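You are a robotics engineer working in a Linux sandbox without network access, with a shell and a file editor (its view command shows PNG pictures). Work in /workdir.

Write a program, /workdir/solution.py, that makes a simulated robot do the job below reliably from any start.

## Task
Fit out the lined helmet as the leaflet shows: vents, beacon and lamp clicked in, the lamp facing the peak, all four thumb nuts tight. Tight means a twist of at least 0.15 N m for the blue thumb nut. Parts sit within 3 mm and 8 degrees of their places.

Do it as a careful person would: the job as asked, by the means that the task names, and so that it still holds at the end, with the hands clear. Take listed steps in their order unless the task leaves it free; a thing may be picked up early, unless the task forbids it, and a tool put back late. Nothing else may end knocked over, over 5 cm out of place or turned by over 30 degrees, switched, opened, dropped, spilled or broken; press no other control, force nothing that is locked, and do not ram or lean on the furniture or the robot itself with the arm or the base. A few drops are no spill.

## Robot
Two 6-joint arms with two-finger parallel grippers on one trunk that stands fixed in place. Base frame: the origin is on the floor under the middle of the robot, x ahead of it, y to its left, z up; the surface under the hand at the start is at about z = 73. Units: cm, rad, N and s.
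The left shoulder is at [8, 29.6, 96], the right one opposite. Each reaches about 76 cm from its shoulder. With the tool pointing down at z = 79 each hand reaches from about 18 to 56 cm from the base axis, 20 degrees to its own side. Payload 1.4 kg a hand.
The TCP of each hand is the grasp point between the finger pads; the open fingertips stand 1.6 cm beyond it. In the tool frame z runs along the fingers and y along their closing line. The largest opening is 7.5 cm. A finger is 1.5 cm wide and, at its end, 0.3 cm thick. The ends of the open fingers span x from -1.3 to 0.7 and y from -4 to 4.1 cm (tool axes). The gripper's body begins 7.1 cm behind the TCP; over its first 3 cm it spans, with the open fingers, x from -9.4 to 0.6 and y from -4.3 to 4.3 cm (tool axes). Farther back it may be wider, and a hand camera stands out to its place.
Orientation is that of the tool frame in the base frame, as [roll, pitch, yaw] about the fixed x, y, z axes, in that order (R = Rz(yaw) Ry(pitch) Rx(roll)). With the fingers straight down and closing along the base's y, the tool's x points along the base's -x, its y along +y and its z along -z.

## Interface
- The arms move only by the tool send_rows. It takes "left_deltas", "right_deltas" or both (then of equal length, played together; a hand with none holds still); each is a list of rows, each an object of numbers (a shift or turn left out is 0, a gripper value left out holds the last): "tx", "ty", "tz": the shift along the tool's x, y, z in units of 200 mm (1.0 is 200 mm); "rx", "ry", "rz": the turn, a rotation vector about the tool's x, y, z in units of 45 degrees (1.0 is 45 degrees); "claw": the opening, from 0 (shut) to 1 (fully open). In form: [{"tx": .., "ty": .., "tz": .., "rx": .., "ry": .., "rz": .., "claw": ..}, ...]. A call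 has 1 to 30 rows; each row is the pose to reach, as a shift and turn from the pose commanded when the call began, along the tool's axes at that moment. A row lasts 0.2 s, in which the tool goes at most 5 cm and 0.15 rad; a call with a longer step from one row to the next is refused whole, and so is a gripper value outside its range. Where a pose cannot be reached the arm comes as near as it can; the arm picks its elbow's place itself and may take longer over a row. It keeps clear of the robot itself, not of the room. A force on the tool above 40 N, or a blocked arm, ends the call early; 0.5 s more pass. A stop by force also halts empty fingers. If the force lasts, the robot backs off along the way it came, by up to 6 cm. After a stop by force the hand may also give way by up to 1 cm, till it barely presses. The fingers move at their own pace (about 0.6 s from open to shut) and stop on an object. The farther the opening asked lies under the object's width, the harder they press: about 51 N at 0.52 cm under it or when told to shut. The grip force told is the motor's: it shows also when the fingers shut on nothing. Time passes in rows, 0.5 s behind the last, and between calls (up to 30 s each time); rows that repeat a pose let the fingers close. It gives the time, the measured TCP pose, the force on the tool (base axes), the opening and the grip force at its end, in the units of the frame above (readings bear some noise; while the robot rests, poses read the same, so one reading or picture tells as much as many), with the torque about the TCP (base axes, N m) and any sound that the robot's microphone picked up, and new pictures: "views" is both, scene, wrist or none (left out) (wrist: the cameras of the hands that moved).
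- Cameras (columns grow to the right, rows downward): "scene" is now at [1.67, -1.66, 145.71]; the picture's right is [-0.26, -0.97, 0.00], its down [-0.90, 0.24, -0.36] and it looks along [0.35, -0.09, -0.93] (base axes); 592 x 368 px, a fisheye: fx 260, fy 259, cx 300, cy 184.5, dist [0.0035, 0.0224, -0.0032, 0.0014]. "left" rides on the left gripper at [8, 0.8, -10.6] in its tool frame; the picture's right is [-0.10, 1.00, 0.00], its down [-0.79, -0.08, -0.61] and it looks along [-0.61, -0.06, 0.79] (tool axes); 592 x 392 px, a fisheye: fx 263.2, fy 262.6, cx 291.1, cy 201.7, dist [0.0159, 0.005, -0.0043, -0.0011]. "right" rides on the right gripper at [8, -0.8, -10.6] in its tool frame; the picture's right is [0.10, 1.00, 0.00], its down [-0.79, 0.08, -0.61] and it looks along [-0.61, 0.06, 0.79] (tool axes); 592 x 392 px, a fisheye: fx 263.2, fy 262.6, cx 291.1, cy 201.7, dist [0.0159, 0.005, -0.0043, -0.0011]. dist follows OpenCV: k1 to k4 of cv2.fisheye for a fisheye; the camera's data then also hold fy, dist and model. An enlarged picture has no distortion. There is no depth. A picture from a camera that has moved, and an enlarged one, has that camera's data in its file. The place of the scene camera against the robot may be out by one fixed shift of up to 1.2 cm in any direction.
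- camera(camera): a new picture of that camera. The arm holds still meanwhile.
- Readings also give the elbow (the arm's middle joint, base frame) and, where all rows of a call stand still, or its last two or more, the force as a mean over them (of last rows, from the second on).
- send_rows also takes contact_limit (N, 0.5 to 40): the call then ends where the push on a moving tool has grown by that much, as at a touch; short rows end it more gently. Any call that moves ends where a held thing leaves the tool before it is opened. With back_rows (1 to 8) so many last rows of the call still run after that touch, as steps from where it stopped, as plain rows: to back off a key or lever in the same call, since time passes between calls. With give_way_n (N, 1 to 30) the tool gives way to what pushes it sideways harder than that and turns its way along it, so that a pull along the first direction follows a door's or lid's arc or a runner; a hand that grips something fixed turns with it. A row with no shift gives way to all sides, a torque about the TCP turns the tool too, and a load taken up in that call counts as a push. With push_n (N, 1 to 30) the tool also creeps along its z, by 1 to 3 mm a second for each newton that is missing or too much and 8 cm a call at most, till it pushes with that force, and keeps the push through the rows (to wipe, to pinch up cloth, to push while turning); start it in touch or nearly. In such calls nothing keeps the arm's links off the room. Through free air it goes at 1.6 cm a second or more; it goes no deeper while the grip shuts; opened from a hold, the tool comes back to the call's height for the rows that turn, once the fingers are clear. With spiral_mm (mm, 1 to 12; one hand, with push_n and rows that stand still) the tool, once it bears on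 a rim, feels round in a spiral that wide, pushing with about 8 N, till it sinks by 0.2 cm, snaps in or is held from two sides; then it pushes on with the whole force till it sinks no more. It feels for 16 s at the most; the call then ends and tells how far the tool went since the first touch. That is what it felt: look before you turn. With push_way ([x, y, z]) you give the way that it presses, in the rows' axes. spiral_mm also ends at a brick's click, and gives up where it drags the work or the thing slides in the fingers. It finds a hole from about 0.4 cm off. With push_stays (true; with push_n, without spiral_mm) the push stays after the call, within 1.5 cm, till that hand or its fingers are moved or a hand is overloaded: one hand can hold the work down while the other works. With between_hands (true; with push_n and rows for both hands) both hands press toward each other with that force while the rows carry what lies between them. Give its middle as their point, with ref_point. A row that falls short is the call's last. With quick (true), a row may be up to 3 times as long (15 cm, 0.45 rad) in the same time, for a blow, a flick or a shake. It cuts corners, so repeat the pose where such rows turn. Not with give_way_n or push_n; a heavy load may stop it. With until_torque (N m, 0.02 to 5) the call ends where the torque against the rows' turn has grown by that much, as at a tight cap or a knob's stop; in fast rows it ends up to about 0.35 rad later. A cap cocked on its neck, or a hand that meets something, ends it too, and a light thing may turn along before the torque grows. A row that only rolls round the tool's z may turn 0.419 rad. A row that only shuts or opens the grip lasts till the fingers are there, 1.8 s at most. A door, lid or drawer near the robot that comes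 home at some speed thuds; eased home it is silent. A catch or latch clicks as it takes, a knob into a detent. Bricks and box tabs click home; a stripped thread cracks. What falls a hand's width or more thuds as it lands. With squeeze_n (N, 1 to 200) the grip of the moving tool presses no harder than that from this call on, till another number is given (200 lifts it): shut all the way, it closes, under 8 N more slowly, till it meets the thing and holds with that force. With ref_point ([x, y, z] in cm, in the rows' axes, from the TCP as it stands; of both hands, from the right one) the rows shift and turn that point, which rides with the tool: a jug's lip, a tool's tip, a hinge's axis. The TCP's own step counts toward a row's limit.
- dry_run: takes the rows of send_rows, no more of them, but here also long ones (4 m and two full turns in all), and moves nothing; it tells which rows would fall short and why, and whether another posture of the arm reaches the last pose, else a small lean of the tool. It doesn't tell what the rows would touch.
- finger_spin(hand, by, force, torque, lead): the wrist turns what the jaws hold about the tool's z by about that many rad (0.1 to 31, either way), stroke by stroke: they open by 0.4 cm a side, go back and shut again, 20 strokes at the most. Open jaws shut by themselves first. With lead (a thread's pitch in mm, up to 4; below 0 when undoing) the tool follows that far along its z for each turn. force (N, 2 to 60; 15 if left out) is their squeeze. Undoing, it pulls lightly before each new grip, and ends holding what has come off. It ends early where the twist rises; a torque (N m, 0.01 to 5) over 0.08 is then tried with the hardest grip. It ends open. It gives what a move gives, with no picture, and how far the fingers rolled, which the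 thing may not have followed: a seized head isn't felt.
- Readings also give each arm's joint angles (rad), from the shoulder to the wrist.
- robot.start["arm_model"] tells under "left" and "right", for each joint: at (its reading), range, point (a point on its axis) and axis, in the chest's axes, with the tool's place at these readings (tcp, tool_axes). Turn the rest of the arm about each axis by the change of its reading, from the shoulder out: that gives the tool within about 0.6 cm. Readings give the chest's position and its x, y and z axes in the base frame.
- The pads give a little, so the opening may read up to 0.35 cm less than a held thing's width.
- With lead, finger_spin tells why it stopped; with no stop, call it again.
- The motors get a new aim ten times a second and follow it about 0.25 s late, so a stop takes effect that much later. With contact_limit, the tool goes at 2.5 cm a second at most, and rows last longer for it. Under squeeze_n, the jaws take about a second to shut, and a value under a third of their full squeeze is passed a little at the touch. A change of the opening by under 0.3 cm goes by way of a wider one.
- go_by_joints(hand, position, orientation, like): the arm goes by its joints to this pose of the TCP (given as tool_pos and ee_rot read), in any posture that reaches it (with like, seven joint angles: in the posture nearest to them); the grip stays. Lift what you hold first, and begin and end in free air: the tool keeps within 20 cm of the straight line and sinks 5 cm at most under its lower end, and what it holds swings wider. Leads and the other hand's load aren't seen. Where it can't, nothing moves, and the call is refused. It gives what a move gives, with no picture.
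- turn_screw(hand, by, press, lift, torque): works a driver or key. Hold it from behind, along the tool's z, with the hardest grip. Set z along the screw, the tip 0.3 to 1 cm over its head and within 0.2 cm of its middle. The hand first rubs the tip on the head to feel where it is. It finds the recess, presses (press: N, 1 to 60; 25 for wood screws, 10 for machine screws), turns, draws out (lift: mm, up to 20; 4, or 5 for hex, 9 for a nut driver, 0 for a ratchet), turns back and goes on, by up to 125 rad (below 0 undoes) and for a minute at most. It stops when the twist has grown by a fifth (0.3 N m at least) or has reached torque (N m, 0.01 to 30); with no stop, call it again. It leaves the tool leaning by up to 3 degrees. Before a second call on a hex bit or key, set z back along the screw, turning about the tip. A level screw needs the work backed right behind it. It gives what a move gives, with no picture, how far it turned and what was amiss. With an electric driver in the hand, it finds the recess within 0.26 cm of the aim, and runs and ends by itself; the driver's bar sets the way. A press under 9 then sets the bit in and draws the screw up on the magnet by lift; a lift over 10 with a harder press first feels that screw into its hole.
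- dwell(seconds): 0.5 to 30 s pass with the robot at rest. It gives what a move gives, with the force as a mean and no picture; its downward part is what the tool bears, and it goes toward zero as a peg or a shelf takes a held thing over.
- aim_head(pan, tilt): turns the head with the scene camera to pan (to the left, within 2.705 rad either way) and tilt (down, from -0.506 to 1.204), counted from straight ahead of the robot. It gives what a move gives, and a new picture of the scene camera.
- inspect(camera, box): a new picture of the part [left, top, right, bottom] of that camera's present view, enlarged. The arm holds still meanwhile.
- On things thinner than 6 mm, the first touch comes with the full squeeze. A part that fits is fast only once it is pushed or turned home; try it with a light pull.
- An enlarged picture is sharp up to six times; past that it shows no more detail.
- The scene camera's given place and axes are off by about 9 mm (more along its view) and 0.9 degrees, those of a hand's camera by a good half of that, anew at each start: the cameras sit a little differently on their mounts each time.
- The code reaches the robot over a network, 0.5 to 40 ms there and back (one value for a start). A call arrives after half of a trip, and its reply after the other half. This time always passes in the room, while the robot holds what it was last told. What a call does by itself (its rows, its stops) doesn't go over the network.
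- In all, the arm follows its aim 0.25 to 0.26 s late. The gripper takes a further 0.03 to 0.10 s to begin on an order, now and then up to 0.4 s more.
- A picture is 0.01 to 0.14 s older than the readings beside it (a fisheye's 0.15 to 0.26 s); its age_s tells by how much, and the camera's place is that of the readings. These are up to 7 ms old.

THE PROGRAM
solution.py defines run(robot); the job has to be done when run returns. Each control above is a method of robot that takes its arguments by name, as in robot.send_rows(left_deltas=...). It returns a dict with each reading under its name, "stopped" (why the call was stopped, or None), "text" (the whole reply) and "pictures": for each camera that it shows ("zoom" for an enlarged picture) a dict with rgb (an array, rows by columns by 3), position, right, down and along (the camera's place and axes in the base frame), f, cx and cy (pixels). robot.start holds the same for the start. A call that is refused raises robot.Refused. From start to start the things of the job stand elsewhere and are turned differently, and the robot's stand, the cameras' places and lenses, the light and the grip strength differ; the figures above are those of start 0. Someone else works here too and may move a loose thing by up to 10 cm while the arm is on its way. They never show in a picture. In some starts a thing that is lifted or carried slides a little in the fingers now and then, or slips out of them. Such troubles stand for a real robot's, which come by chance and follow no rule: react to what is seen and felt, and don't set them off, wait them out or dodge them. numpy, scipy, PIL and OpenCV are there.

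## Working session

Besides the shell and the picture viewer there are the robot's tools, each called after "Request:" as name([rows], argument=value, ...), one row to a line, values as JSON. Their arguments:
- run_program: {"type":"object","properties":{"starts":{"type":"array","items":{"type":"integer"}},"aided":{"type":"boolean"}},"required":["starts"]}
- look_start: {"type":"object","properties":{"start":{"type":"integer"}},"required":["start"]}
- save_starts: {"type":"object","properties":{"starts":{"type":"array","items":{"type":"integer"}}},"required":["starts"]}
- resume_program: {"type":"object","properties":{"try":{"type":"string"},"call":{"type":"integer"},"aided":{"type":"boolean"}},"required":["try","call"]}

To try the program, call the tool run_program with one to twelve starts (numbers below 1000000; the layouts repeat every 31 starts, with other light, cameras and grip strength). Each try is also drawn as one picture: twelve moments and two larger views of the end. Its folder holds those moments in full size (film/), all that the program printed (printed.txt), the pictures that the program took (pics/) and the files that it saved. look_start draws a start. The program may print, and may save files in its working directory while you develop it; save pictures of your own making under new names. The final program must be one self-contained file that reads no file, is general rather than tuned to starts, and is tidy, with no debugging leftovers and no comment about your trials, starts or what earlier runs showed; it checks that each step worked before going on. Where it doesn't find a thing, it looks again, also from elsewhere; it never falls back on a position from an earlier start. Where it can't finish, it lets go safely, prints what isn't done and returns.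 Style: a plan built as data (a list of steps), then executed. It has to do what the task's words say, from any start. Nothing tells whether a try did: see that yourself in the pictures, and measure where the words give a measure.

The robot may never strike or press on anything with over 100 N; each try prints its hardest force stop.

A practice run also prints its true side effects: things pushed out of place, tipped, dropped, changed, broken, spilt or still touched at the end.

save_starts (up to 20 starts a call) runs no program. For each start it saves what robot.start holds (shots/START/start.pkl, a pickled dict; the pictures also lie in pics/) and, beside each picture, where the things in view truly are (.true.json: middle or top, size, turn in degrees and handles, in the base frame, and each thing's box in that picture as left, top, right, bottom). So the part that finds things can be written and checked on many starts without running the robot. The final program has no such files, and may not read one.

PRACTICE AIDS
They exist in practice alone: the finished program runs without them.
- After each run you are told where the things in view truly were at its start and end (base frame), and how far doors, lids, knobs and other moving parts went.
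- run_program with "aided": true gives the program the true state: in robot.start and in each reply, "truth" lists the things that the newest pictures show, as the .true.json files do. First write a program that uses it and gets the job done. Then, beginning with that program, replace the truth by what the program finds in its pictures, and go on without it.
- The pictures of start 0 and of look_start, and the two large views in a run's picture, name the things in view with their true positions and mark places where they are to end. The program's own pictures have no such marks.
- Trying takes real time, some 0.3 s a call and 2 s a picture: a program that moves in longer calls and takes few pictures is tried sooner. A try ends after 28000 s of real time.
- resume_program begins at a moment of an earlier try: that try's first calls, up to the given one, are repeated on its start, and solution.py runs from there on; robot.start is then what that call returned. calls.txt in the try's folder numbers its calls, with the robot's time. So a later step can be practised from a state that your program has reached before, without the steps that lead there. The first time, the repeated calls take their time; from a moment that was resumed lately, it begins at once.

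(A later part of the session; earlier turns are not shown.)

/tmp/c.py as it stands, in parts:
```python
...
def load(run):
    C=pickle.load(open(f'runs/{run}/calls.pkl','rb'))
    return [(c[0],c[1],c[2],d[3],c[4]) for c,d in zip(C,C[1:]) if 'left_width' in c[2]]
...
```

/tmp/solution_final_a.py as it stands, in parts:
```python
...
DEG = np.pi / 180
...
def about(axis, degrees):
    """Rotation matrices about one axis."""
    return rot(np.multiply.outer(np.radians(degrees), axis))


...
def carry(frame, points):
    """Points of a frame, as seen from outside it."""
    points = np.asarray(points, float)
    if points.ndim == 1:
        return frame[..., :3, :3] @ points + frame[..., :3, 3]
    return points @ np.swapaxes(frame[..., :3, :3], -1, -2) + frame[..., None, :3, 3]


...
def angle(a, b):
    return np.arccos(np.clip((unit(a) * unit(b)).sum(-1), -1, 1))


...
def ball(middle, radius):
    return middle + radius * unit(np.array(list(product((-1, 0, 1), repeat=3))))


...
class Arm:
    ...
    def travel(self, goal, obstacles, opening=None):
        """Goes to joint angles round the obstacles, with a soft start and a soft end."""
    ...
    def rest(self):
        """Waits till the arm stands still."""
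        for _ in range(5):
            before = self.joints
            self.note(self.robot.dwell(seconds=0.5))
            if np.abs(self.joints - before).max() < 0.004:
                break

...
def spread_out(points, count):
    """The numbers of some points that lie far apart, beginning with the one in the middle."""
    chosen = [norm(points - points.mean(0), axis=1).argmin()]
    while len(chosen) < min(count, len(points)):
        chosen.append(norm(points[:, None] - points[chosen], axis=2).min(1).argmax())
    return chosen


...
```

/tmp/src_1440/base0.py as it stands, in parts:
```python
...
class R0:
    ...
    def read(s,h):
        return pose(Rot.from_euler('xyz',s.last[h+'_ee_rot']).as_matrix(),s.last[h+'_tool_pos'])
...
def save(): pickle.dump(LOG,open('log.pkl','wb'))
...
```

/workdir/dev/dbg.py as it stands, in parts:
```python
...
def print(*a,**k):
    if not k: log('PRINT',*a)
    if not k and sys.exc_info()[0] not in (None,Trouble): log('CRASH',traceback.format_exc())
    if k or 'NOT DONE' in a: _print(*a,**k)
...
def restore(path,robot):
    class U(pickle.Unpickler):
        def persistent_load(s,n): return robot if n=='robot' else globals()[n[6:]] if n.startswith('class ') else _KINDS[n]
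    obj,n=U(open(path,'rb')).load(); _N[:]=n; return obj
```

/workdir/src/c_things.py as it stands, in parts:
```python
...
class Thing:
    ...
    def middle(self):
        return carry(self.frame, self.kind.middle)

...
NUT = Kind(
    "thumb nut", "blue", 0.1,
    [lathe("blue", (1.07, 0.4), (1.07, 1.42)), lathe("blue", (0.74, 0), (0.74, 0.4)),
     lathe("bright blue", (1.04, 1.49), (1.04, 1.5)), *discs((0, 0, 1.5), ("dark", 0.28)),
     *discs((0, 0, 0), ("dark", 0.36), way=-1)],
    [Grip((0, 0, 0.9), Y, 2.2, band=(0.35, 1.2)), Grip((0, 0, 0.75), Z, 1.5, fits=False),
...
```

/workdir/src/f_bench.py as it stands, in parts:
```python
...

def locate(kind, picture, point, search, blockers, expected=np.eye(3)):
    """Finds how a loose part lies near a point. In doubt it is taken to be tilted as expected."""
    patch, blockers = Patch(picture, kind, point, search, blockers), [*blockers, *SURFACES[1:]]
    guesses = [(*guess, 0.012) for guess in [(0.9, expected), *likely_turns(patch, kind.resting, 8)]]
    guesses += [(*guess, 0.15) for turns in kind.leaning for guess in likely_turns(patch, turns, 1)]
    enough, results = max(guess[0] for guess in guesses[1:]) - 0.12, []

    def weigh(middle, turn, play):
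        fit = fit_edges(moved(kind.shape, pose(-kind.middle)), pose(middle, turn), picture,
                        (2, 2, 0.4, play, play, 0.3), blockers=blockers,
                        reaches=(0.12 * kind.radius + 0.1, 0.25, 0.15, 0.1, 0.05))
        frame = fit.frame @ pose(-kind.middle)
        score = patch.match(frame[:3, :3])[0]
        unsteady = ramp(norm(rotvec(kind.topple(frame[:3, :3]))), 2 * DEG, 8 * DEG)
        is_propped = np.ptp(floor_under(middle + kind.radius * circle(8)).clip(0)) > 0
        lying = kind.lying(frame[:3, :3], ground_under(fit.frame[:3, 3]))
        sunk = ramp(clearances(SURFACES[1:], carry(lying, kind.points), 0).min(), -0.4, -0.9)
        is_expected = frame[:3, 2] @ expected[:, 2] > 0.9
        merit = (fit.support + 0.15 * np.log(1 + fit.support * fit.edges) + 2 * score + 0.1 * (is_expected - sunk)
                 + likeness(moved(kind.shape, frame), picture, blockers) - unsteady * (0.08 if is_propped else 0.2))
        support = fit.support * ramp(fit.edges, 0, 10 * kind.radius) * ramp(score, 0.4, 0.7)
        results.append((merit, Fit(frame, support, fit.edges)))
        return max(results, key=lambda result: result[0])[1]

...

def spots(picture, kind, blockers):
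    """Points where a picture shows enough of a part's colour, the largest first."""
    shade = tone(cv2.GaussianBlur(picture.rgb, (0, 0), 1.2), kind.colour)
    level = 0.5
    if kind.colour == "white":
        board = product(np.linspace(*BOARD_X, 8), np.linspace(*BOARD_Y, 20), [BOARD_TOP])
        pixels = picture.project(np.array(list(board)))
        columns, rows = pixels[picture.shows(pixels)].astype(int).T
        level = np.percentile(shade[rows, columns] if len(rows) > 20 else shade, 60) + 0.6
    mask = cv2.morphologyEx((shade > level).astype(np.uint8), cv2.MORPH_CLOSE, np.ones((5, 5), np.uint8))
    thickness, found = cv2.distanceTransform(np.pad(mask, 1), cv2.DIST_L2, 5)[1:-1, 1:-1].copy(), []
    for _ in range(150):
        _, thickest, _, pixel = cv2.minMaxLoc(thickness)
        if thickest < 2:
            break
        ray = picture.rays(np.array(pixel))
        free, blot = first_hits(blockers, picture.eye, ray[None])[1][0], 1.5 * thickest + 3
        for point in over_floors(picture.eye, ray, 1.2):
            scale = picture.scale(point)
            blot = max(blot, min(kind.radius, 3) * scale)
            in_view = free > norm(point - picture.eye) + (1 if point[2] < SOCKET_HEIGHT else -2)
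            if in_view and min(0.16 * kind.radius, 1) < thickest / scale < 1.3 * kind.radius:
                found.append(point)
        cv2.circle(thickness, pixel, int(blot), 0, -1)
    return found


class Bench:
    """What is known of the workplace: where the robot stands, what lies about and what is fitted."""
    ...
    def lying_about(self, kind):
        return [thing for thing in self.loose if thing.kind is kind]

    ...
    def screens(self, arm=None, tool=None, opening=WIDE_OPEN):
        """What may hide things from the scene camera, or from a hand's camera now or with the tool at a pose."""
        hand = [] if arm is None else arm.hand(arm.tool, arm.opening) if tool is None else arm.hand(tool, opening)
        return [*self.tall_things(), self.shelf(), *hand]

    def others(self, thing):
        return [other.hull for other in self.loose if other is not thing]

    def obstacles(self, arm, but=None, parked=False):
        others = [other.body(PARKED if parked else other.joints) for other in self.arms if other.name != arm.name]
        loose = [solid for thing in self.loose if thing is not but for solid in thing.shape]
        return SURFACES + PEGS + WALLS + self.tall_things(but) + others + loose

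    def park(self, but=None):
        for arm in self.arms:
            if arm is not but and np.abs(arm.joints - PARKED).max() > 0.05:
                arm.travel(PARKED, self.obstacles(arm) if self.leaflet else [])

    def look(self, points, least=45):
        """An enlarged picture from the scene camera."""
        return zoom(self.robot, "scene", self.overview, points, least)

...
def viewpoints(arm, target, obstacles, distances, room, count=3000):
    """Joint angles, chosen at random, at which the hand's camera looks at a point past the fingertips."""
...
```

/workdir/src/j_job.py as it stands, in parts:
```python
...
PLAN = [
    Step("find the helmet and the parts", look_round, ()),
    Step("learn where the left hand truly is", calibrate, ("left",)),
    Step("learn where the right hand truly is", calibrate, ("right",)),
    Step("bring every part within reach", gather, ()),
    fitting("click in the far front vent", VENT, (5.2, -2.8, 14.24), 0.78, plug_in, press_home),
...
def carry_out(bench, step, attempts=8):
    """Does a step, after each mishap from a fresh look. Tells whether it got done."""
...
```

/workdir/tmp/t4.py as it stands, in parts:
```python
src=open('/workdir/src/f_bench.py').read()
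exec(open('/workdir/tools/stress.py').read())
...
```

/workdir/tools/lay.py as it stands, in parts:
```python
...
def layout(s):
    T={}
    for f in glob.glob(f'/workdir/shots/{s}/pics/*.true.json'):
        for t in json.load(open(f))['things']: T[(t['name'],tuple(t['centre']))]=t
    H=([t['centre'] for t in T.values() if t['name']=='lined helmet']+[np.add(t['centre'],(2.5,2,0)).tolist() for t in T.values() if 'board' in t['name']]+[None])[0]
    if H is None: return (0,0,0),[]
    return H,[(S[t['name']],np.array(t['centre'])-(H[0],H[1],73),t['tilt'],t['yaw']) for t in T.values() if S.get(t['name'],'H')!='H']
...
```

View /workdir/tmp/m.jpg

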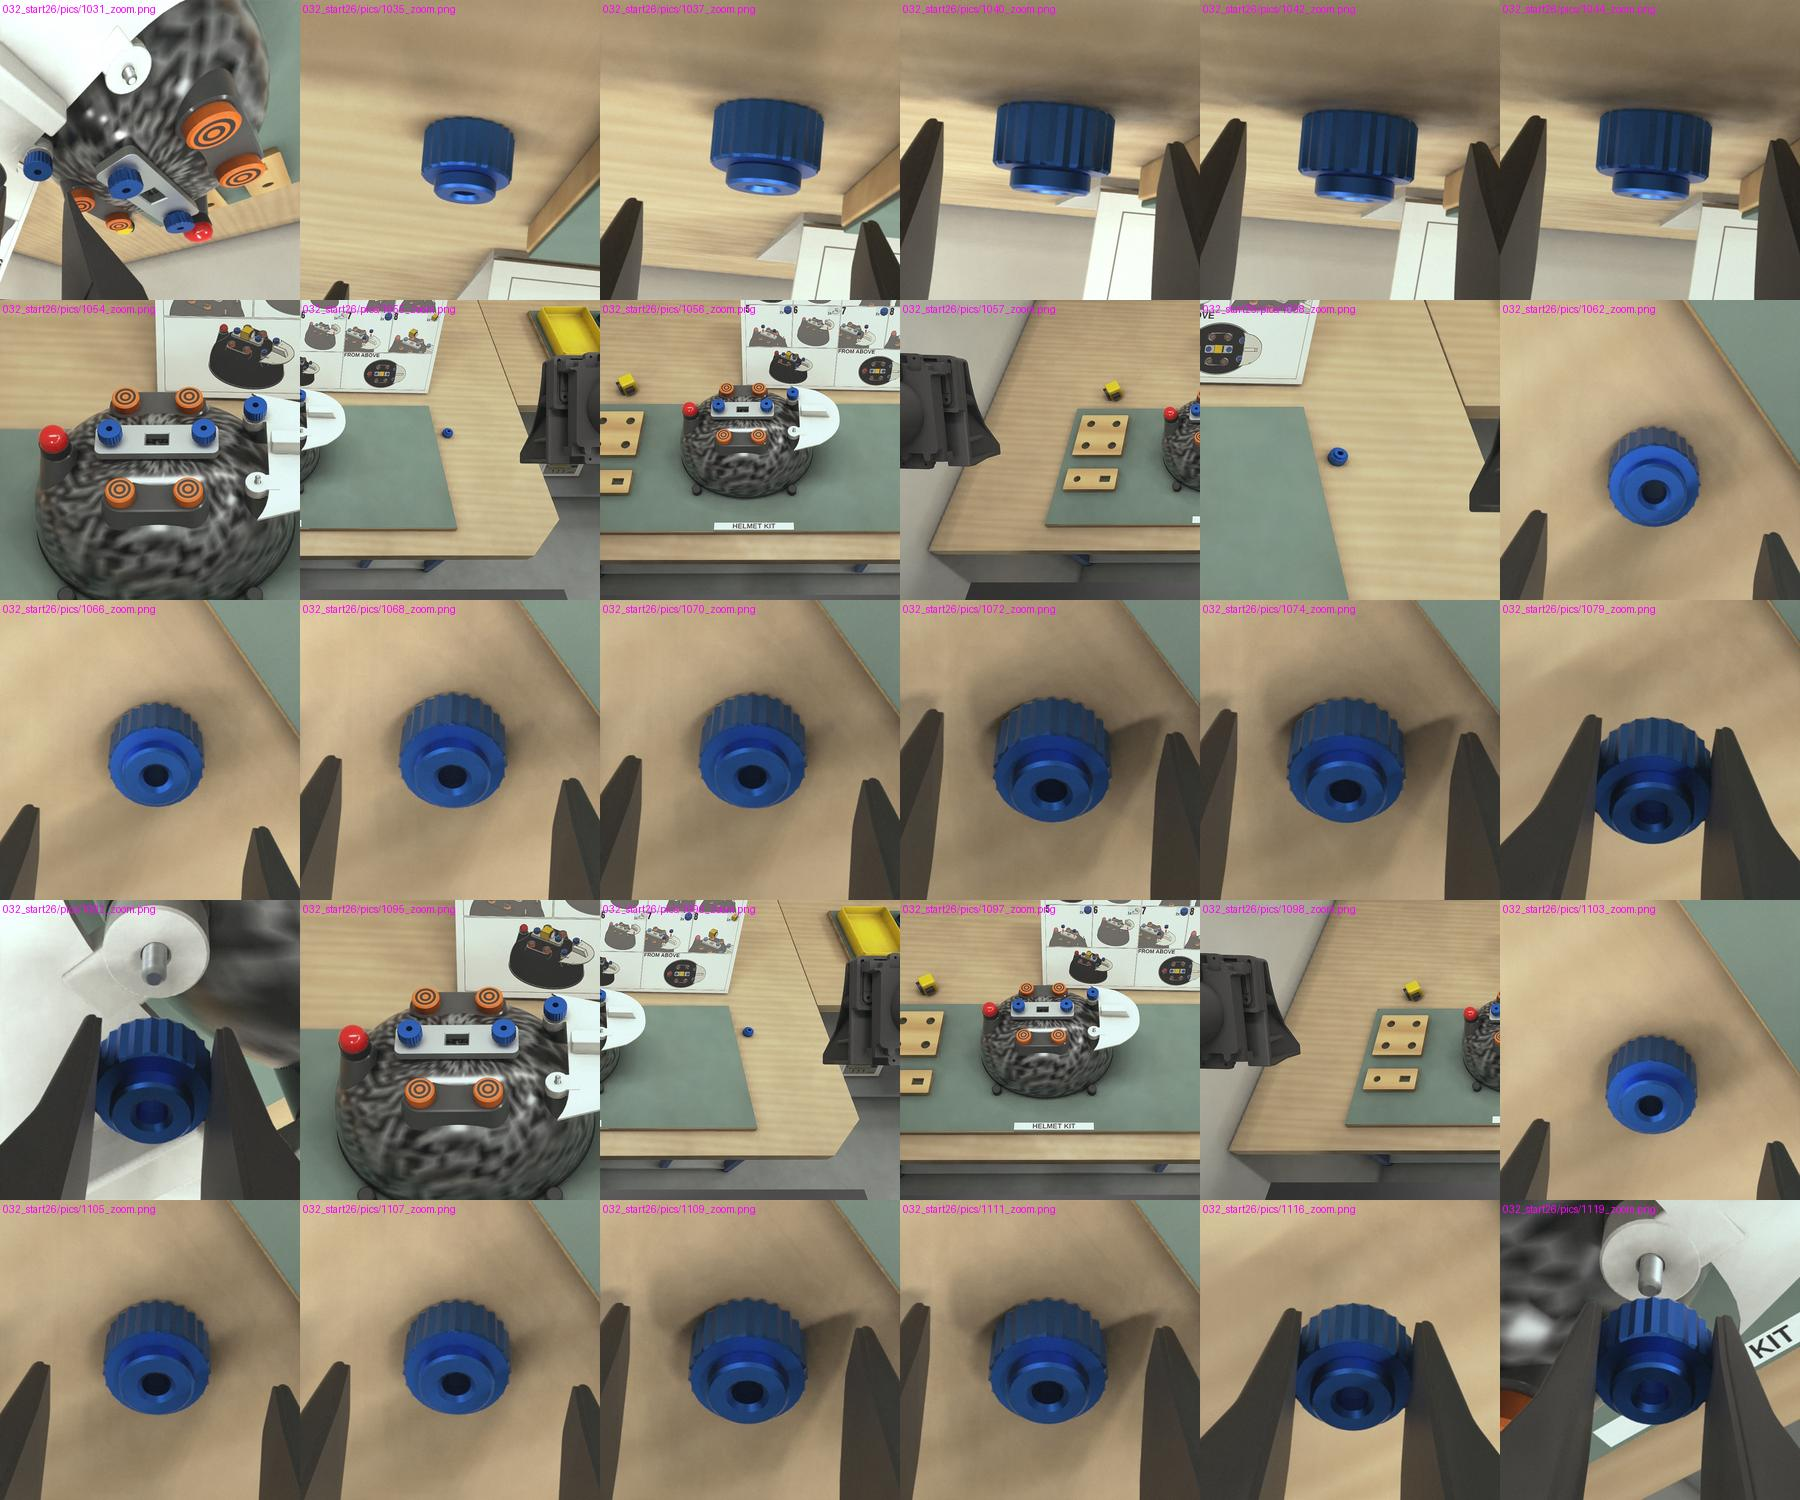

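```bash
cd /workdir && ls dev tools; grep -l samples dev/*.py tools/*.py; ls -la runs/*/samples.pkl | head -20; cat dev/collect.py 2>/dev/null | head -60; df -h /workdir | tail -1
```

```text
dev:
dbg.py
probe.py
t1.py
t10.py
t2.py
t3.py
t4.py
t5.py
t6.py
t7.py
t8.py
t9.py

tools:
ba.py
ba2.py
ba3.py
board.py
body.py
body2.py
build.py
callof.py
cam.py
carve.py
chroma.py
data.py
dims.py
ed.py
feas.py
fing.py
gen.py
hard.py
kin1.py
lay.py
lg.sh
lint.py
mont.py
off.py
plot.py
press.py
replay.py
seats.py
slice.py
stiff.py
stress.py
stud.py
sum.sh
vis.py
dev/t9.py
tools/vis.py
-rw-r--r-- 1 agent agent 31161536 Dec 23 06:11 runs/020_start31/samples.pkl
-rw-r--r-- 1 agent agent 40589795 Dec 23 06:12 runs/020_start33/samples.pkl
-rw-r--r-- 1 agent agent 45852071 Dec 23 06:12 runs/020_start34/samples.pkl
-rw-r--r-- 1 agent agent 42745043 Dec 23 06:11 runs/020_start35/samples.pkl
-rw-r--r-- 1 agent agent 41648353 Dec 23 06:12 runs/020_start36/samples.pkl
-rw-r--r-- 1 agent agent 33266254 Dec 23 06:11 runs/020_start37/samples.pkl
-rw-r--r-- 1 agent agent 45909052 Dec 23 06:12 runs/020_start39/samples.pkl
-rw-r--r-- 1 agent agent 44846760 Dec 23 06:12 runs/020_start40/samples.pkl
-rw-r--r-- 1 agent agent 54338556 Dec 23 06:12 runs/020_start41/samples.pkl
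-rw-r--r-- 1 agent agent 28960090 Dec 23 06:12 runs/020_start43/samples.pkl
-rw-r--r-- 1 agent agent 28959938 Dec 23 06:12 runs/020_start44/samples.pkl
-rw-r--r-- 1 agent agent 62753808 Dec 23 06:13 runs/020_start45/samples.pkl
/dev/vda        252G   22G   61G  27% /
```

```bash
cd /workdir && cat dev/t9.py tools/vis.py; cat dev/dbg.py; cat tools/build.py
```

```text
def run(robot):
    robot=Spy(robot); b=Bench(robot); S=[]
    @wrap('locate')
    def _(f,kind,pictures,point,search,blockers):
        S.append(dict(kind=kind,pictures=pictures,point=point,search=search,blockers=blockers,truth=robot.last.get('truth'),stand=b.stand)); return f(kind,pictures,point,search,blockers)
    @wrap('spots')
    def _(f,picture,kind,background):
        if kind is VENT: tiles.append((picture,background,robot.truth))
        return f(picture,kind,background)
    tiles=[]
    for step in PLAN[:3]:
        if not carry_out(b,step): return
    save((b,3))
    for k in KIT:
        s=[s.details[1] for s in PLAN[3:] if s.details[0] is k][0]
        for t in b.lying_about(k):
            try:
                if t.middle[2]<0: continue
                tr=plan_transfer(b,t,s)
                if np.isfinite(tr.cost):
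                    arm,tool=tr.arm,t.frame@tr.grasp; tool=shifted(tool,4*way_back(tool)); w=tr.width+AMPLE
                else:
                    arm=b.arms[int(t.middle[1]<0)]; q,_=viewpoints(arm,t.middle,b.obstacles(arm,parked=True),(20,35),3)
                    if not len(q): continue
                    tool=arm.tool_at(q[0]); w=7.5
                b.park(but=arm); arm.go(tool,b.obstacles(arm),w)
                p=arm.look(ball(t.middle,k.radius+1.5))
                S.append(dict(kind=k,pictures=[t.picture,p],point=t.middle,search=1.5,blockers=b.tall_things()+fingers(arm.tool,arm.opening),truth=robot.last.get('truth'),stand=b.stand))
            except (Trouble,robot.Refused) as e: log('PRINT',e)
    b.park(); save((S,tiles),'samples.pkl')
    if abs(b.stand[0,3]+37.5)<2:
        H=[]; arm=b.arms[0]; rnd=np.random.default_rng(int(abs(b.stand[1,3])*10))
        R=Rotation.random(6000,random_state=rnd).as_matrix(); c=carry(b.stand,(36,14,114.))
        T=pose(c-R@np.array([-2,0,-8.]),R); q,sl=arm.solve(T); q=q[sl>.1]; q=q[arm.room(q,7.5,b.obstacles(arm))>3]
        ch=[q[0]]
        while len(ch)<26: ch.append(q[norm(q[:,None]-ch,axis=2).min(1).argmax()])
        w=0 if b.stand[1,3]>5 else 3.4
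        for q in sorted(ch,key=lambda q:q[5]):
            arm.travel(q,b.obstacles(arm),w); arm.rest(); H.append((b.look(ball(c,15)),arm.joints,arm.opening))
        V=[]
        for arm in b.arms:
            b.park(but=arm); q,st=viewpoints(arm,7*Z,b.obstacles(arm),(32,40),4,count=9000)
            ch=[q[st.argmin()]]; E=lambda q:(arm.tool_at(np.array(q))@arm.mount)[:,:3,3]
            while len(ch)<4: ch.append(q[norm(E(q)[:,None]-E(ch),axis=2).min(1).argmax()])
            for q in ch:
                arm.travel(q,b.obstacles(arm),7.5); arm.rest(); V.append(arm.look(ball(6*Z,15)))
        b.park(); save((b,H,V),'shapes.pkl')
    log('FIN')
exec(open('/workdir/tools/off.py').read())
cv2.setNumThreads(1)
NAMES={'vent':'vent plug','beacon':'red beacon','thumb nut':'blue thumb nut','lamp':'helmet lamp','rail':'lamp rail','peak':'helmet peak'}
def samples(pat='020_*'):
    for f in sorted(glob.glob(f'/workdir/runs/{pat}/samples.pkl')):
        S,tiles=restore(f)
        for i,s in enumerate(S):
            s['id']=f"{f.split('start')[1].split('/')[0]}.{i}"; k=s['kind']
            T=[t for t in (s['truth'] or []) if t['name']==NAMES[k.name] and norm(carry(s['stand'],t['centre'])[:2]-s['point'][:2])<max(2.5,.8*k.radius)]
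            s['t']=T[0] if T else None; yield s
def wrong(s,F):
    t,k=s['t'],s['kind']; e=abs(angle(F[:3,2],Z)/DEG-t['tilt'])
    if not k.is_round and t['tilt']<30: m=180 if k is RAIL else 360; e=max(e,abs((np.arctan2(F[1,0],F[0,0])/DEG-t['yaw']+m/2)%m-m/2))
    return e
def crop(p,shape,T,txt,blockers=(),size=200):
    c=p.project(carry(T,np.concatenate([s.points for s in shape]))); k=size/(np.ptp(c,axis=0).max()*1.4+20); c=(c.min(0)+c.max(0))/2
    im=cv2.warpAffine(p.rgb,np.c_[np.eye(2)*k,size/2-k*c],(size,size),flags=cv2.INTER_CUBIC)
    for x in (p.project(outline(moved(shape,T),p,blockers)[0])-c)*k+size/2: cv2.circle(im,tuple(int(v) for v in (x*8).round()),7,(0,255,0),-1,cv2.LINE_AA,3)
    cv2.putText(im,txt,(2,12),0,.42,(255,0,255),1); return im
import time, pickle, traceback, sys
cv2.setNumThreads(1)
np.set_printoptions(suppress=True,precision=2,linewidth=200,legacy='1.25')
_LOG=open('log.txt','w'); _N=[0,0,0.]; _T0=time.process_time()
def log(*a): print(f'[{_N[1]} t{_N[2]:.0f} c{time.process_time()-_T0:.0f}]',*a,file=_LOG,flush=True)
_CALLS=[]; _ARMS=[]
class Spy:
    def __init__(s,r): s._r=r; s.start=r.start; s.Refused=r.Refused; s.last=r.start; s.truth=r.start.get('truth')
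    def __getattr__(s,n):
        def f(**kw):
            x=getattr(s._r,n)(**kw); _N[1]+=1; _N[2]=x.get('t',_N[2]); s.last=x
            _CALLS.append((_N[1],n,{k:v for k,v in x.items() if k not in ('pictures','text','truth')},[a.aim for a in _ARMS],[a.load and a.load.kind.name for a in _ARMS]))
            if x.get('truth'): s.truth=x['truth']
            if x.get('stopped'): log('STOP',x['stopped'])
            extra=[l for l in x['text'].split('\n') if any(w in l.lower() for w in ('sound','click','thud','leant','crack','heard','reach','slid','slip'))]
            if extra: log('TEXT',extra)
            return x
        return f
def overlay(p,shape,T,name,blockers=(),size=400):
    P,n,a,b,_f=outline(moved(shape,T),p,blockers)
    if len(P)<3: im=cv2.resize(p.rgb,(size,size))
    else:
        u=p.project(P); c=(u.min(0)+u.max(0))/2; k=size/(np.ptp(u,axis=0).max()*1.3+30)
        im=cv2.warpAffine(p.rgb,np.c_[np.eye(2)*k,size/2-k*c],(size,size),flags=cv2.INTER_CUBIC)
        for x in (u-c)*k+size/2: cv2.circle(im,tuple(int(v) for v in (x*8).round()),7,(0,255,0),-1,cv2.LINE_AA,3)
    cv2.putText(im,f'{_N[0]} {name}',(4,14),0,.5,(255,0,255),1); cv2.imwrite(f'o{_N[0]:03d}.jpg',im[:,:,::-1]); _N[0]+=1; return f'o{_N[0]-1}'
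def wrap(name):
    def deco(g):
        if '.' in name: c,m=name.split('.'); c=globals()[c]; f=getattr(c,m); setattr(c,m,lambda *a,**k:g(f,*a,**k))
        else: f=globals()[name]; globals()[name]=lambda *a,**k:g(f,*a,**k)
    return deco
def desc(kind,T): return f"{kind.name} {carry(T,kind.middle)} tilt {angle(T[:3,2],Z)/DEG:.0f} yaw {np.arctan2(T[1,0],T[0,0])/DEG:.0f}"
def dd(s): return np.r_[s[:3],s[3:]/DEG]
@wrap('locate')
def _(f,kind,picture,point,search,blockers,*a):
    r=f(kind,picture,point,search,blockers,*a); log('locate',desc(kind,r.frame),f'sup {r.support:.2f} n{r.edges}',overlay(picture,kind.shape,r.frame,f'{kind.name} {r.support:.2f}',blockers)); return r
@wrap('is_gone')
def _(f,thing,picture,blockers,least=.75):
    r=f(thing,picture,blockers,least)
    if in_sight(picture,thing,blockers): log(' still',thing.kind.name,thing.middle,least,round(Patch(picture, thing.kind, thing.middle, 0.5, blockers).match(thing.frame[:3, :3])[0],2),'GONE' if r else '')
    return r
@wrap('plan_shove')
def _(f,bench,thing,shifts,hands):
    r=f(bench,thing,shifts,hands); log('SHOVE?',desc(thing.kind,thing.frame),[(a.name[0],bool(l)) for a,l in hands],*[np.r_[s[:2],c] for c,s in shifts[:2]],*([r.arm.name,r.way*r.length,'z',r.tool[:3,2]] if r.cost<99 else []),f'cost {r.cost:.1f}'); return r
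_SH=[0]
@wrap('shove')
def _(f,bench,thing,push,leeway):
    _SH[0]=(bench,thing)
    try: f(bench,thing,push,leeway)
    finally: _SH[0]=0
@wrap('Arm.glide')
def _(f,arm,goal,*a,**k):
    f(arm,goal,*a,**k)
    if _SH[0]:
        bench,thing=_SH[0]; log(' SHOVING',dd(step_between(goal,arm.tool)),'F',arm.wrench[:3],f's{_N[1]}')
        if SHOVE_PICS: n=_N[1]; cv2.imwrite(f's{n}.jpg',np.hstack([cv2.resize(c.look(ball(thing.middle,7)).rgb,(400,400)) for c in (arm,bench)])[...,::-1])
SHOVE_PICS=False
@wrap('search')
def _(f,bench,kinds=KIT):
    log('SEARCH',[k.name for k in kinds if bench.missing(k)]); return f(bench,kinds)
@wrap('vantage')
def _(f,bench,arm,thing,tool,opening):
    r=f(bench,arm,thing,tool,opening)
    if r is tool or norm(r-tool)>1e-6: log(' vantage','NONE' if r is tool else dd(step_between(tool,r)))
    return r
@wrap('fetch')
def _(f,bench,*a):
    save((bench,_STEP[0])); return f(bench,*a)
_STEP=[0]
@wrap('seek_helmet')
def _(f,picture,guess,spread,blockers=()):
    r=f(picture,guess,spread,blockers); log('seek_helmet',dd(step_between(guess@pose(CROWN),r.frame@pose(CROWN))),f'sup {r.support:.2f} n{r.edges}',overlay(picture,HELMET,r.frame,f'helmet {r.support:.2f}',blockers)); return r
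@wrap('Calibration.learn')
def _(f,c,seen,true):
    f(c,seen,true); r=c.misfit(c.errors)[39:].reshape(-1,3)*.1
    if len(seen): log('learn',c.arm.name,np.mean(true,0),'err',np.mean(seen,0)-np.mean(true,0),'after',r[-len(seen):].mean(0),'rms',r.std().round(3))
@wrap('plan_chain')
def _(f,bench,thing,*a,**k):
    r=f(bench,thing,*a,**k)
    if np.isinf(r.cost): log('PLAN none',desc(thing.kind,thing.frame)); return r
    T=thing.frame@r.grasp; U=r.target@r.grasp; pit=lambda T:np.arctan2(-T[2,0],-T[2,2])/DEG
    log('PLAN',desc(thing.kind,thing.frame),r.arm.name,f'w{r.width} cost {r.cost:.1f} pitch {pit(T):.0f}->{pit(U):.0f}','seat' if r.is_last else 'REST',desc(thing.kind,r.target)); return r
@wrap('refit')
def _(f,thing,picture,spread,blockers,axes=np.eye(3),start=None):
    r=f(thing,picture,spread,blockers,axes,start); m=pose(thing.kind.middle); log(' refit',dd(np.kron(np.eye(2),axes.T)@step_between(thing.frame@m,r.frame@m)),f'sup {r.support:.2f} n{r.edges}',overlay(picture,thing.kind.shape,r.frame,f'refit {r.support:.2f}',blockers)); return r
@wrap('refind_helmet')
def _(f,picture,guess,fitted,spread,blockers=()):
    r=f(picture,guess,fitted,spread,blockers)
    log(' helmet',dd(step_between(guess@pose(CROWN),r.frame@pose(CROWN))),f'sup {r.support:.2f} n{r.edges}',overlay(picture,HELMET+[s for t in fitted for s in t.shape],r.frame,f'helmet {r.support:.2f}',blockers))
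    return r
@wrap('offset')
def _(f,b,a,t):
    r=f(b,a,t); log(' offset',r,'F',a.wrench[:3]); return r
@wrap('Arm.inch')
def _(f,arm,point,shift,joints):
    p=carry(inv(arm.tool),point); r=f(arm,point,shift,joints); log(' inch',np.array(shift),'got',carry(arm.tool,p)-point); return r
@wrap('Arm.grip')
def _(f,arm,*a,**k):
    r=f(arm,*a,**k)
    if not _TW: log(' grip',np.round(a,1),k,arm.opening)
_TW=[]
@wrap('Arm.twist')
def _(f,arm):
    r=f(arm)
    if _TW[-1][0]!=_N[1]: _TW.append((_N[1],r,arm.side,arm.joints,arm.aim,arm.wrench,arm.opening))
    return r
@wrap('measure')
def _(f,b,a,thing,*spread):
    r=f(b,a,thing,*spread); log('measure',thing.kind.name,r[0][:3,3],f'tilt {angle(r[0][:3,2],Z)/DEG:.0f}','tw',' '.join(f'{100*t[1]:.0f}' for t in _TW[measure.k:])); measure.k=len(_TW); return r
measure.k=0
@wrap('bear_down')
def _(f,arm,way,forces):
    t=arm.tool; f(arm,way,forces); log('BEAR',way,'got',dd(step_between(t,arm.tool)),'pitch',round(np.arctan2(-t[2,0],-t[2,2])/DEG),'snap' in arm.heard)
@wrap('plan_hold')
def _(f,*a):
    log('REPRESS'); return f(*a)
@wrap('plan_stroke')
def _(f,*a):
    arm,S=f(*a); log('STROKE',arm.name,(len(S)-1)*7.5,'pitch',round(np.arctan2(-S[0,2,0],-S[0,2,2])/DEG)); return arm,S
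@wrap('tighten')
def _(f,*a):
    save((a[0],_STEP[0])); _TW.append((0,0)); measure.k=1
    try: f(*a)
    finally: log('END tw',' '.join(f'{100*t[1]:.0f}' for t in _TW[measure.k:])); pickle.dump(_TW[1:],open(f'tw{_N[1]}.pkl','wb')); _TW.clear()
@wrap('carry_out')
def _(f,bench,step,**k):
    n=[i for i,s in enumerate(PLAN) if s is step]; log('STEP',step.title)
    if n and n[0]>2: save((bench,n[0])); _STEP[0]=n[0]
    if step.skill.__name__=='calibrate': step.skill=calibrate
    if step.skill is fit_part and step.details[0] is NUT: step.details=(*step.details[:3],tighten)
    return f(bench,step,**k)
_print=print
def print(*a,**k):
    if not k: log('PRINT',*a)
    if not k and sys.exc_info()[0] not in (None,Trouble): log('CRASH',traceback.format_exc())
    if k or 'NOT DONE' in a: _print(*a,**k)
RESUME=STOP=None
Arm.pops=[]; Arm.shunned=[]; Bench.misses=0
@wrap('run')
def _(f,robot):
    global Bench,PLAN
    robot=Spy(robot)
    try:
        b,n=restore(RESUME,robot) if RESUME else (Bench(robot),0); skip=PLAN[STOP or 99:]; _ARMS[:]=b.arms; due=PLAN[n:STOP]
        for _ in range(34):
            if not due: break
            if not carry_out(b,due[0],attempts=5):
                k=PLAN.index(due[0]); print('NOT DONE',due[0].title); skip+=[PLAN[j] for j in {9:[10,11,15],12:[13,14]}.get(k,[])+[k]]
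                if k<3: break
                carry_out(b,Step("clear the hands",make_safe,()))
            b.heed_pops(); due=[s for s in PLAN if (s in due[1:] or s.is_undone(b)) and s not in skip]
        carry_out(b,Step("clear the hands",make_safe,()))
    except BaseException: log('CRASH',traceback.format_exc()); raise
    log('FIN'); pickle.dump(_CALLS,open('calls.pkl','wb'))
_KINDS={k.name:k for k in (VENT,BEACON,NUT,LAMP,RAIL,PEAK)}
def save(obj,name=None):
    class P(pickle.Pickler):
        def persistent_id(s,o):
            if isinstance(o,Kind): return o.name
            if isinstance(o,Spy): return 'robot'
            if isinstance(o,type) and globals().get(o.__name__) is o and o.__module__==Kind.__module__: return 'class '+o.__name__
    with open(name or f'ck{_N[1]}.pkl','wb') as f: P(f).dump((obj,_N))
def restore(path,robot):
    class U(pickle.Unpickler):
        def persistent_load(s,n): return robot if n=='robot' else globals()[n[6:]] if n.startswith('class ') else _KINDS[n]
    obj,n=U(open(path,'rb')).load(); _N[:]=n; return obj
#!/usr/bin/env python3
"""build.py [dev files... | runs/X/ckN.pkl[:stop]]: concatenates src/[a-z]_*.py (+ dev wrappers) into solution.py"""
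import sys,glob
s=''.join(open(f).read() for f in sorted(glob.glob('/workdir/src/[a-z]_*.py'))).rstrip('\n')+'\n'
for f in sys.argv[1:]:
    if '.pkl' in f: p,_,n=f.partition(':'); s+=f'\nRESUME="/workdir/{p}"; STOP={n or None}\n'
    else: s+='\n\n'+open(f'/workdir/dev/{f}.py').read()
compile(s,'solution.py','exec'); open('/workdir/solution.py','w').write(s); print(len(s.splitlines()),'lines')
```

```bash
cd /workdir && cat > dev/t11.py <<'EOF'
def run(robot):
    robot=Spy(robot); b=Bench(robot); S=[]; _ARMS[:]=b.arms
    carry_out(b,PLAN[0]); carry_out(b,PLAN[2]); arm=b.arms[1]
    for t in b.lying_about(NUT):
        S.append(dict(picture=b.look(ball(t.middle,1.6*NUT.radius)),frame=t.frame,blockers=b.screens(),cam='scene'))
    for t in b.lying_about(NUT):
        q,steep=viewpoints(arm,t.middle,b.obstacles(arm,parked=True),(15,23),1.5,count=9000)
        if len(q)<5: continue
        ch=q[spread_out(np.c_[q/(q.std(0)+.05),4*steep],22 if t.middle[1]<-41 else 7)]
        for q in sorted(ch,key=lambda q:q[5]):
            try:
                arm.travel(q,b.obstacles(arm),4); arm.rest()
                S.append(dict(picture=arm.look(ball(t.middle,NUT.radius+1.5)),frame=t.frame,blockers=b.screens(arm)+b.others(t),cam='hand'))
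            except Trouble as e: log('PRINT',e)
    b.park(); save((S,),'nuts.pkl'); log('FIN')
EOF
python3 -c "
import sys; sys.path.insert(0,'tools'); import lay
for t in lay.layout(26)[1]: print(t)"; python3 tools/build.py dbg t11
```

```text
('R', array([-20.1,  -9.3,   0.4]), 0, 90.0)
('P', array([ -5.5, -33.5,   2.7]), 0, 153.0)
('V', array([ 3.4, 19.7,  2.1]), 0, 21.0)
('V', array([-19. ,   7.5,   1.3]), 90, 114.0)
('V', array([-4.9, 39.3,  0.9]), 0, 160.0)
('V', array([16.7,  9.6,  0.9]), 0, -65.0)
('B', array([16.7, 16.5,  1.4]), 90, -29.0)
('N', array([  4.6, -42.9,   0.7]), 180, 91.0)
('N', array([-14.1, -14.4,   1.9]), 0, -65.0)
('N', array([-16. , -30.4,   1.9]), 0, -180.0)
('N', array([-18.1, -43.8,   0.7]), 0, -158.0)
('L', array([17.2, 27.7,  1.7]), 90, 122.0)
2519 lines
```

Request:
run_program(starts=[57,88,119,150,181])

```text
start 57: the program ran to its end; ended at 402 s after 257 calls; force stops 0; side effects: none; picture: runs/043_start57/film.png
truly, at the start (base frame, cm): lamp rail middle [27.4, -4.3, 73.4], turned 90.0 degrees; helmet peak middle [42.0, -28.5, 75.7], turned 153.0 degrees; vent plug middle [50.9, 24.7, 75.1], turned 21.0 degrees; vent plug middle [28.5, 12.5, 74.3], turned 114.0 degrees; vent plug middle [42.6, 44.3, 73.9], turned 160.0 degrees; vent plug middle [64.2, 14.6, 73.9], turned -65.0 degrees; red beacon middle [64.2, 21.5, 74.4], turned -29.0 degrees; blue thumb nut middle [52.1, -37.9, 73.7], turned 91.0 degrees; blue thumb nut middle [33.4, -9.4, 74.9], turned -65.0 degrees; blue thumb nut middle [31.5, -25.4, 74.9], turned -180.0 degrees; blue thumb nut middle [29.4, -38.8, 73.7], turned -158.0 degrees; lined helmet middle [47.5, 5.0, 81.9], turned -90.0 degrees; helmet kit board middle [45.0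, 3.0, 74.4], turned -90.0 degrees
truly, at the end (base frame, cm): lamp rail middle [27.4, -4.3, 73.4], turned 90.0 degrees; helmet peak middle [42.0, -28.5, 75.7], turned 153.0 degrees; vent plug middle [50.9, 24.7, 75.1], turned 21.0 degrees; vent plug middle [28.5, 12.5, 74.3], turned 114.0 degrees; vent plug middle [42.6, 44.3, 73.9], turned 160.0 degrees; vent plug middle [64.2, 14.6, 73.9], turned -65.0 degrees; red beacon middle [64.2, 21.5, 74.4], turned -29.0 degrees; blue thumb nut middle [52.1, -37.9, 73.7], turned 91.0 degrees; blue thumb nut middle [33.4, -9.4, 74.9], turned -65.0 degrees; blue thumb nut middle [31.5, -25.4, 74.9], turned -180.0 degrees; blue thumb nut middle [33.4, -45.9, 73.7], turned -163.0 degrees; helmet lamp middle [64.7, 32.7, 74.7], turned 122.0 degrees; lined helmet middle [47.5, 5.0, 81.9], turned -90.0 degrees

start 88: the program ran to its end; ended at 400 s after 257 calls; force stops 0; side effects: none; picture: runs/043_start88/film.png
truly, at the start (base frame, cm): lamp rail middle [27.4, -4.3, 73.4], turned 90.0 degrees; helmet peak middle [42.0, -28.5, 75.7], turned 153.0 degrees; vent plug middle [50.9, 24.7, 75.1], turned 21.0 degrees; vent plug middle [28.5, 12.5, 74.3], turned 114.0 degrees; vent plug middle [42.6, 44.3, 73.9], turned 160.0 degrees; vent plug middle [64.2, 14.6, 73.9], turned -65.0 degrees; red beacon middle [64.2, 21.5, 74.4], turned -29.0 degrees; blue thumb nut middle [52.1, -37.9, 73.7], turned 91.0 degrees; blue thumb nut middle [33.4, -9.4, 74.9], turned -65.0 degrees; blue thumb nut middle [31.5, -25.4, 74.9], turned -180.0 degrees; blue thumb nut middle [29.4, -38.8, 73.7], turned -158.0 degrees; helmet lamp middle [64.7, 32.7, 74.7], turned 122.0 degrees; lined helmet middle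 [47.5, 5.0, 81.9], turned -90.0 degrees; helmet kit board middle [45.0, 3.0, 74.4], turned -90.0 degrees
truly, at the end (base frame, cm): lamp rail middle [27.4, -4.3, 73.4], turned 90.0 degrees; helmet peak middle [42.0, -28.5, 75.7], turned 153.0 degrees; vent plug middle [50.9, 24.7, 75.1], turned 21.0 degrees; vent plug middle [28.5, 12.5, 74.3], turned 114.0 degrees; vent plug middle [42.6, 44.3, 73.9], turned 160.0 degrees; vent plug middle [64.2, 14.6, 73.9], turned -65.0 degrees; red beacon middle [64.2, 21.5, 74.4], turned -29.0 degrees; blue thumb nut middle [52.1, -37.9, 73.7], turned 91.0 degrees; blue thumb nut middle [33.4, -9.4, 74.9], turned -65.0 degrees; blue thumb nut middle [31.5, -25.4, 74.9], turned -180.0 degrees; blue thumb nut middle [29.4, -38.8, 73.7], turned -158.0 degrees; helmet lamp middle [64.7, 32.7, 74.7], turned 122.0 degrees; lined helmet middle [47.5, 5.0, 81.9], turned -90.0 degrees

start 119: the program ran to its end; ended at 416 s after 261 calls; force stops 0; side effects: none; picture: runs/043_start119/film.png
truly, at the start (base frame, cm): lamp rail middle [27.4, -4.3, 73.4], turned 90.0 degrees; helmet peak middle [42.0, -28.5, 75.7], turned 153.0 degrees; vent plug middle [50.9, 24.7, 75.1], turned 21.0 degrees; vent plug middle [28.5, 12.5, 74.3], turned 114.0 degrees; vent plug middle [42.6, 44.3, 73.9], turned 160.0 degrees; red beacon middle [64.2, 21.5, 74.4], turned -29.0 degrees; blue thumb nut middle [52.1, -37.9, 73.7], turned 91.0 degrees; blue thumb nut middle [33.4, -9.4, 74.9], turned -65.0 degrees; blue thumb nut middle [31.5, -25.4, 74.9], turned -180.0 degrees; blue thumb nut middle [29.4, -38.8, 73.7], turned -158.0 degrees; helmet lamp middle [64.7, 32.7, 74.7], turned 122.0 degrees; lined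 helmet middle [47.5, 5.0, 81.9], turned -90.0 degrees; helmet kit board middle [45.0, 3.0, 74.4], turned -90.0 degrees
truly, at the end (base frame, cm): lamp rail middle [27.4, -4.3, 73.4], turned 90.0 degrees; helmet peak middle [42.0, -28.5, 75.7], turned 153.0 degrees; vent plug middle [50.9, 24.7, 75.1], turned 21.0 degrees; vent plug middle [28.5, 12.5, 74.3], turned 114.0 degrees; vent plug middle [42.6, 44.3, 73.9], turned 160.0 degrees; red beacon middle [64.2, 21.5, 74.4], turned -29.0 degrees; blue thumb nut middle [52.1, -37.9, 73.7], turned 91.0 degrees; blue thumb nut middle [33.4, -9.4, 74.9], turned -65.0 degrees; blue thumb nut middle [31.5, -25.4, 74.9], turned -180.0 degrees; blue thumb nut middle [29.4, -38.8, 73.7], turned -158.0 degrees; helmet lamp middle [64.7, 32.7, 74.7], turned 122.0 degrees; lined helmet middle [47.5, 5.0, 81.9], turned -90.0 degrees

start 150: the program ran to its end; ended at 396 s after 257 calls; force stops 0; side effects: none; picture: runs/043_start150/film.png
truly, at the start (base frame, cm): lamp rail middle [27.4, -4.3, 73.4], turned 90.0 degrees; helmet peak middle [42.0, -28.5, 75.7], turned 153.0 degrees; vent plug middle [50.9, 24.7, 75.1], turned 21.0 degrees; vent plug middle [28.5, 12.5, 74.3], turned 114.0 degrees; vent plug middle [42.6, 44.3, 73.9], turned 160.0 degrees; vent plug middle [64.2, 14.6, 73.9], turned -65.0 degrees; red beacon middle [64.2, 21.5, 74.4], turned -29.0 degrees; blue thumb nut middle [52.1, -37.9, 73.7], turned 91.0 degrees; blue thumb nut middle [33.4, -9.4, 74.9], turned -65.0 degrees; blue thumb nut middle [31.5, -25.4, 74.9], turned -180.0 degrees; blue thumb nut middle [29.4, -38.8, 73.7], turned -158.0 degrees; lined helmet middle [47.5, 5.0, 81.9], turned -90.0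 degrees; helmet kit board middle [45.0, 3.0, 74.4], turned -90.0 degrees
truly, at the end (base frame, cm): lamp rail middle [27.4, -4.3, 73.4], turned 90.0 degrees; helmet peak middle [42.0, -28.5, 75.7], turned 153.0 degrees; vent plug middle [50.9, 24.7, 75.1], turned 21.0 degrees; vent plug middle [28.5, 12.5, 74.3], turned 114.0 degrees; vent plug middle [42.6, 44.3, 73.9], turned 160.0 degrees; vent plug middle [64.2, 14.6, 73.9], turned -65.0 degrees; red beacon middle [64.2, 21.5, 74.4], turned -29.0 degrees; blue thumb nut middle [52.1, -37.9, 73.7], turned 91.0 degrees; blue thumb nut middle [33.4, -9.4, 74.9], turned -65.0 degrees; blue thumb nut middle [31.5, -25.4, 74.9], turned -180.0 degrees; blue thumb nut middle [29.4, -38.8, 73.7], turned -158.0 degrees; helmet lamp middle [64.7, 32.7, 74.7], turned 122.0 degrees; lined helmet middle [47.5, 5.0, 81.9], turned -90.0 degrees

start 181: the program ran to its end; ended at 422 s after 266 calls; force stops 0; side effects: none; picture: runs/043_start181/film.png
truly, at the start (base frame, cm): lamp rail middle [27.4, -4.3, 73.4], turned 90.0 degrees; helmet peak middle [42.0, -28.5, 75.7], turned 153.0 degrees; vent plug middle [50.9, 24.7, 75.1], turned 21.0 degrees; vent plug middle [28.5, 12.5, 74.3], turned 114.0 degrees; vent plug middle [42.6, 44.3, 73.9], turned 160.0 degrees; vent plug middle [64.2, 14.6, 73.9], turned -65.0 degrees; red beacon middle [64.2, 21.5, 74.4], turned -29.0 degrees; blue thumb nut middle [52.1, -37.9, 73.7], turned 91.0 degrees; blue thumb nut middle [33.4, -9.4, 74.9], turned -65.0 degrees; blue thumb nut middle [31.5, -25.4, 74.9], turned -180.0 degrees; blue thumb nut middle [29.4, -38.8, 73.7], turned -158.0 degrees; helmet lamp middle [64.7, 32.7, 74.7],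 turned 122.0 degrees; lined helmet middle [47.5, 5.0, 81.9], turned -90.0 degrees; helmet kit board middle [45.0, 3.0, 74.4], turned -90.0 degrees
truly, at the end (base frame, cm): lamp rail middle [27.4, -4.3, 73.4], turned 90.0 degrees; helmet peak middle [42.0, -28.5, 75.7], turned 153.0 degrees; vent plug middle [50.9, 24.7, 75.1], turned 21.0 degrees; vent plug middle [28.5, 12.5, 74.3], turned 114.0 degrees; vent plug middle [42.6, 44.3, 73.9], turned 160.0 degrees; vent plug middle [64.2, 14.6, 73.9], turned -65.0 degrees; red beacon middle [64.2, 21.5, 74.4], turned -29.0 degrees; blue thumb nut middle [52.1, -37.9, 73.7], turned 91.0 degrees; blue thumb nut middle [33.4, -9.4, 74.9], turned -65.0 degrees; blue thumb nut middle [31.5, -25.4, 74.9], turned -180.0 degrees; blue thumb nut middle [29.4, -38.8, 73.7], turned -158.0 degrees; helmet lamp middle [64.7, 32.7, 74.7], turned 122.0 degrees; lined helmet middle [47.5, 5.0, 81.9], turned -90.0 degrees
```

```bash
cd /workdir && export OMP_NUM_THREADS=1 && cat > tools/nuts.py <<'EOF'
exec(open('/workdir/tools/vis.py').read())
def nuts(which=None):
    "samples: dict(id,picture,point,blockers,inv,cam)"
    for f in sorted(glob.glob('/workdir/runs/043_*/nuts.pkl')):
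        for i,s in enumerate(restore(f)[0]):
            s['point']=carry(s['frame'],NUT.middle); s['inv']=bool(norm(s['point'][:2]-(4.6,-42.9))<2); s['id']=f"{f.split('start')[1].split('/')[0]}.{i}"
            if not (s['id'].startswith('57.') and s['point'][0]<-10 and s['point'][1]<-40): yield s
EOF
cat > tmp/t6.py <<'EOF'
exec(open('/workdir/tools/nuts.py').read())
src=open('/workdir/src/f_bench.py').read()
exec(src[src.index('def locate'):src.index('def spots')].replace("    def weigh","    globals()['RES']=results\n    def weigh").replace("0.1 * (is_expected - sunk)","0.1*(-sunk)"))
k=int(sys.argv[1]); out={}
for n,s in enumerate(nuts()):
    if n%2!=k: continue
    f=locate(NUT,s['picture'],s['point'],1.5,s['blockers'],about(Y,180))
    R=[max([r for r in RES if sg*r[1].frame[2,2]>.95],key=lambda r:r[0],default=(-9,None)) for sg in (1,-1)]
    out[s['id']]=(s['inv'],s['cam'],angle(s['picture'].eye-s['point'],Z)/DEG,f.frame,f.support,[(m,r and r.frame) for m,r in R])
pickle.dump(out,open(f'/workdir/tmp/nut{k}.pkl','wb'))
EOF
(python3 tmp/t6.py 0 &) ; time python3 tmp/t6.py 1; sleep 8; cat > tmp/t7.py <<'EOF'
import pickle,numpy as np
D={**pickle.load(open('tmp/nut0.pkl','rb')),**pickle.load(open('tmp/nut1.pkl','rb'))}
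for inv in (True,False):
    for cam,lo,hi in [('scene',0,90),('hand',0,20),('hand',20,35),('hand',35,50),('hand',50,65),('hand',65,99)]:
        M=[d[5][0][0]-d[5][1][0] for d in D.values() if d[0]==inv and d[1]==cam and lo<=d[2]<hi and d[4]>.45]
        print('inv' if inv else 'up ',cam,lo,len(M),np.percentile(M,[0,10,50,90,100]).round(2) if M else '')
EOF
python3 tmp/t7.py
```

```text
real	2m43.537s
user	2m41.099s
sys	0m0.816s
Traceback (most recent call last):
  File "/workdir/tmp/t7.py", line 2, in <module>
    D={**pickle.load(open('tmp/nut0.pkl','rb')),**pickle.load(open('tmp/nut1.pkl','rb'))}
                     ~~~~^^^^^^^^^^^^^^^^^^^^^
FileNotFoundError: [Errno 2] No such file or directory: 'tmp/nut0.pkl'
```

```bash
cd /workdir; ls -la tmp/nut?.pkl; pgrep -af t6.py; python3 tmp/t7.py
```

```text
-rw-r--r-- 1 agent agent 61462 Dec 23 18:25 tmp/nut0.pkl
-rw-r--r-- 1 agent agent 61192 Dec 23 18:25 tmp/nut1.pkl
inv scene 0 5 [-0.6  -0.59 -0.52 -0.43 -0.39]
inv hand 0 14 [-0.21 -0.17 -0.1   0.06  0.08]
inv hand 20 18 [-0.4  -0.31 -0.24 -0.09 -0.05]
inv hand 35 26 [-0.58 -0.57 -0.44 -0.35 -0.32]
inv hand 50 17 [-0.77 -0.72 -0.56 -0.43 -0.22]
inv hand 65 31 [-0.64 -0.58 -0.45 -0.14  0.21]
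up  scene 0 14 [0.63 0.64 0.72 0.74 0.77]
up  hand 0 21 [0.35 0.56 0.73 1.09 1.33]
up  hand 20 27 [0.45 0.64 0.92 0.98 1.16]
up  hand 35 41 [0.55 0.81 1.02 1.13 1.21]
up  hand 50 33 [0.92 1.09 1.3  1.48 1.51]
up  hand 65 36 [0.83 0.92 1.28 1.53 1.56]
```

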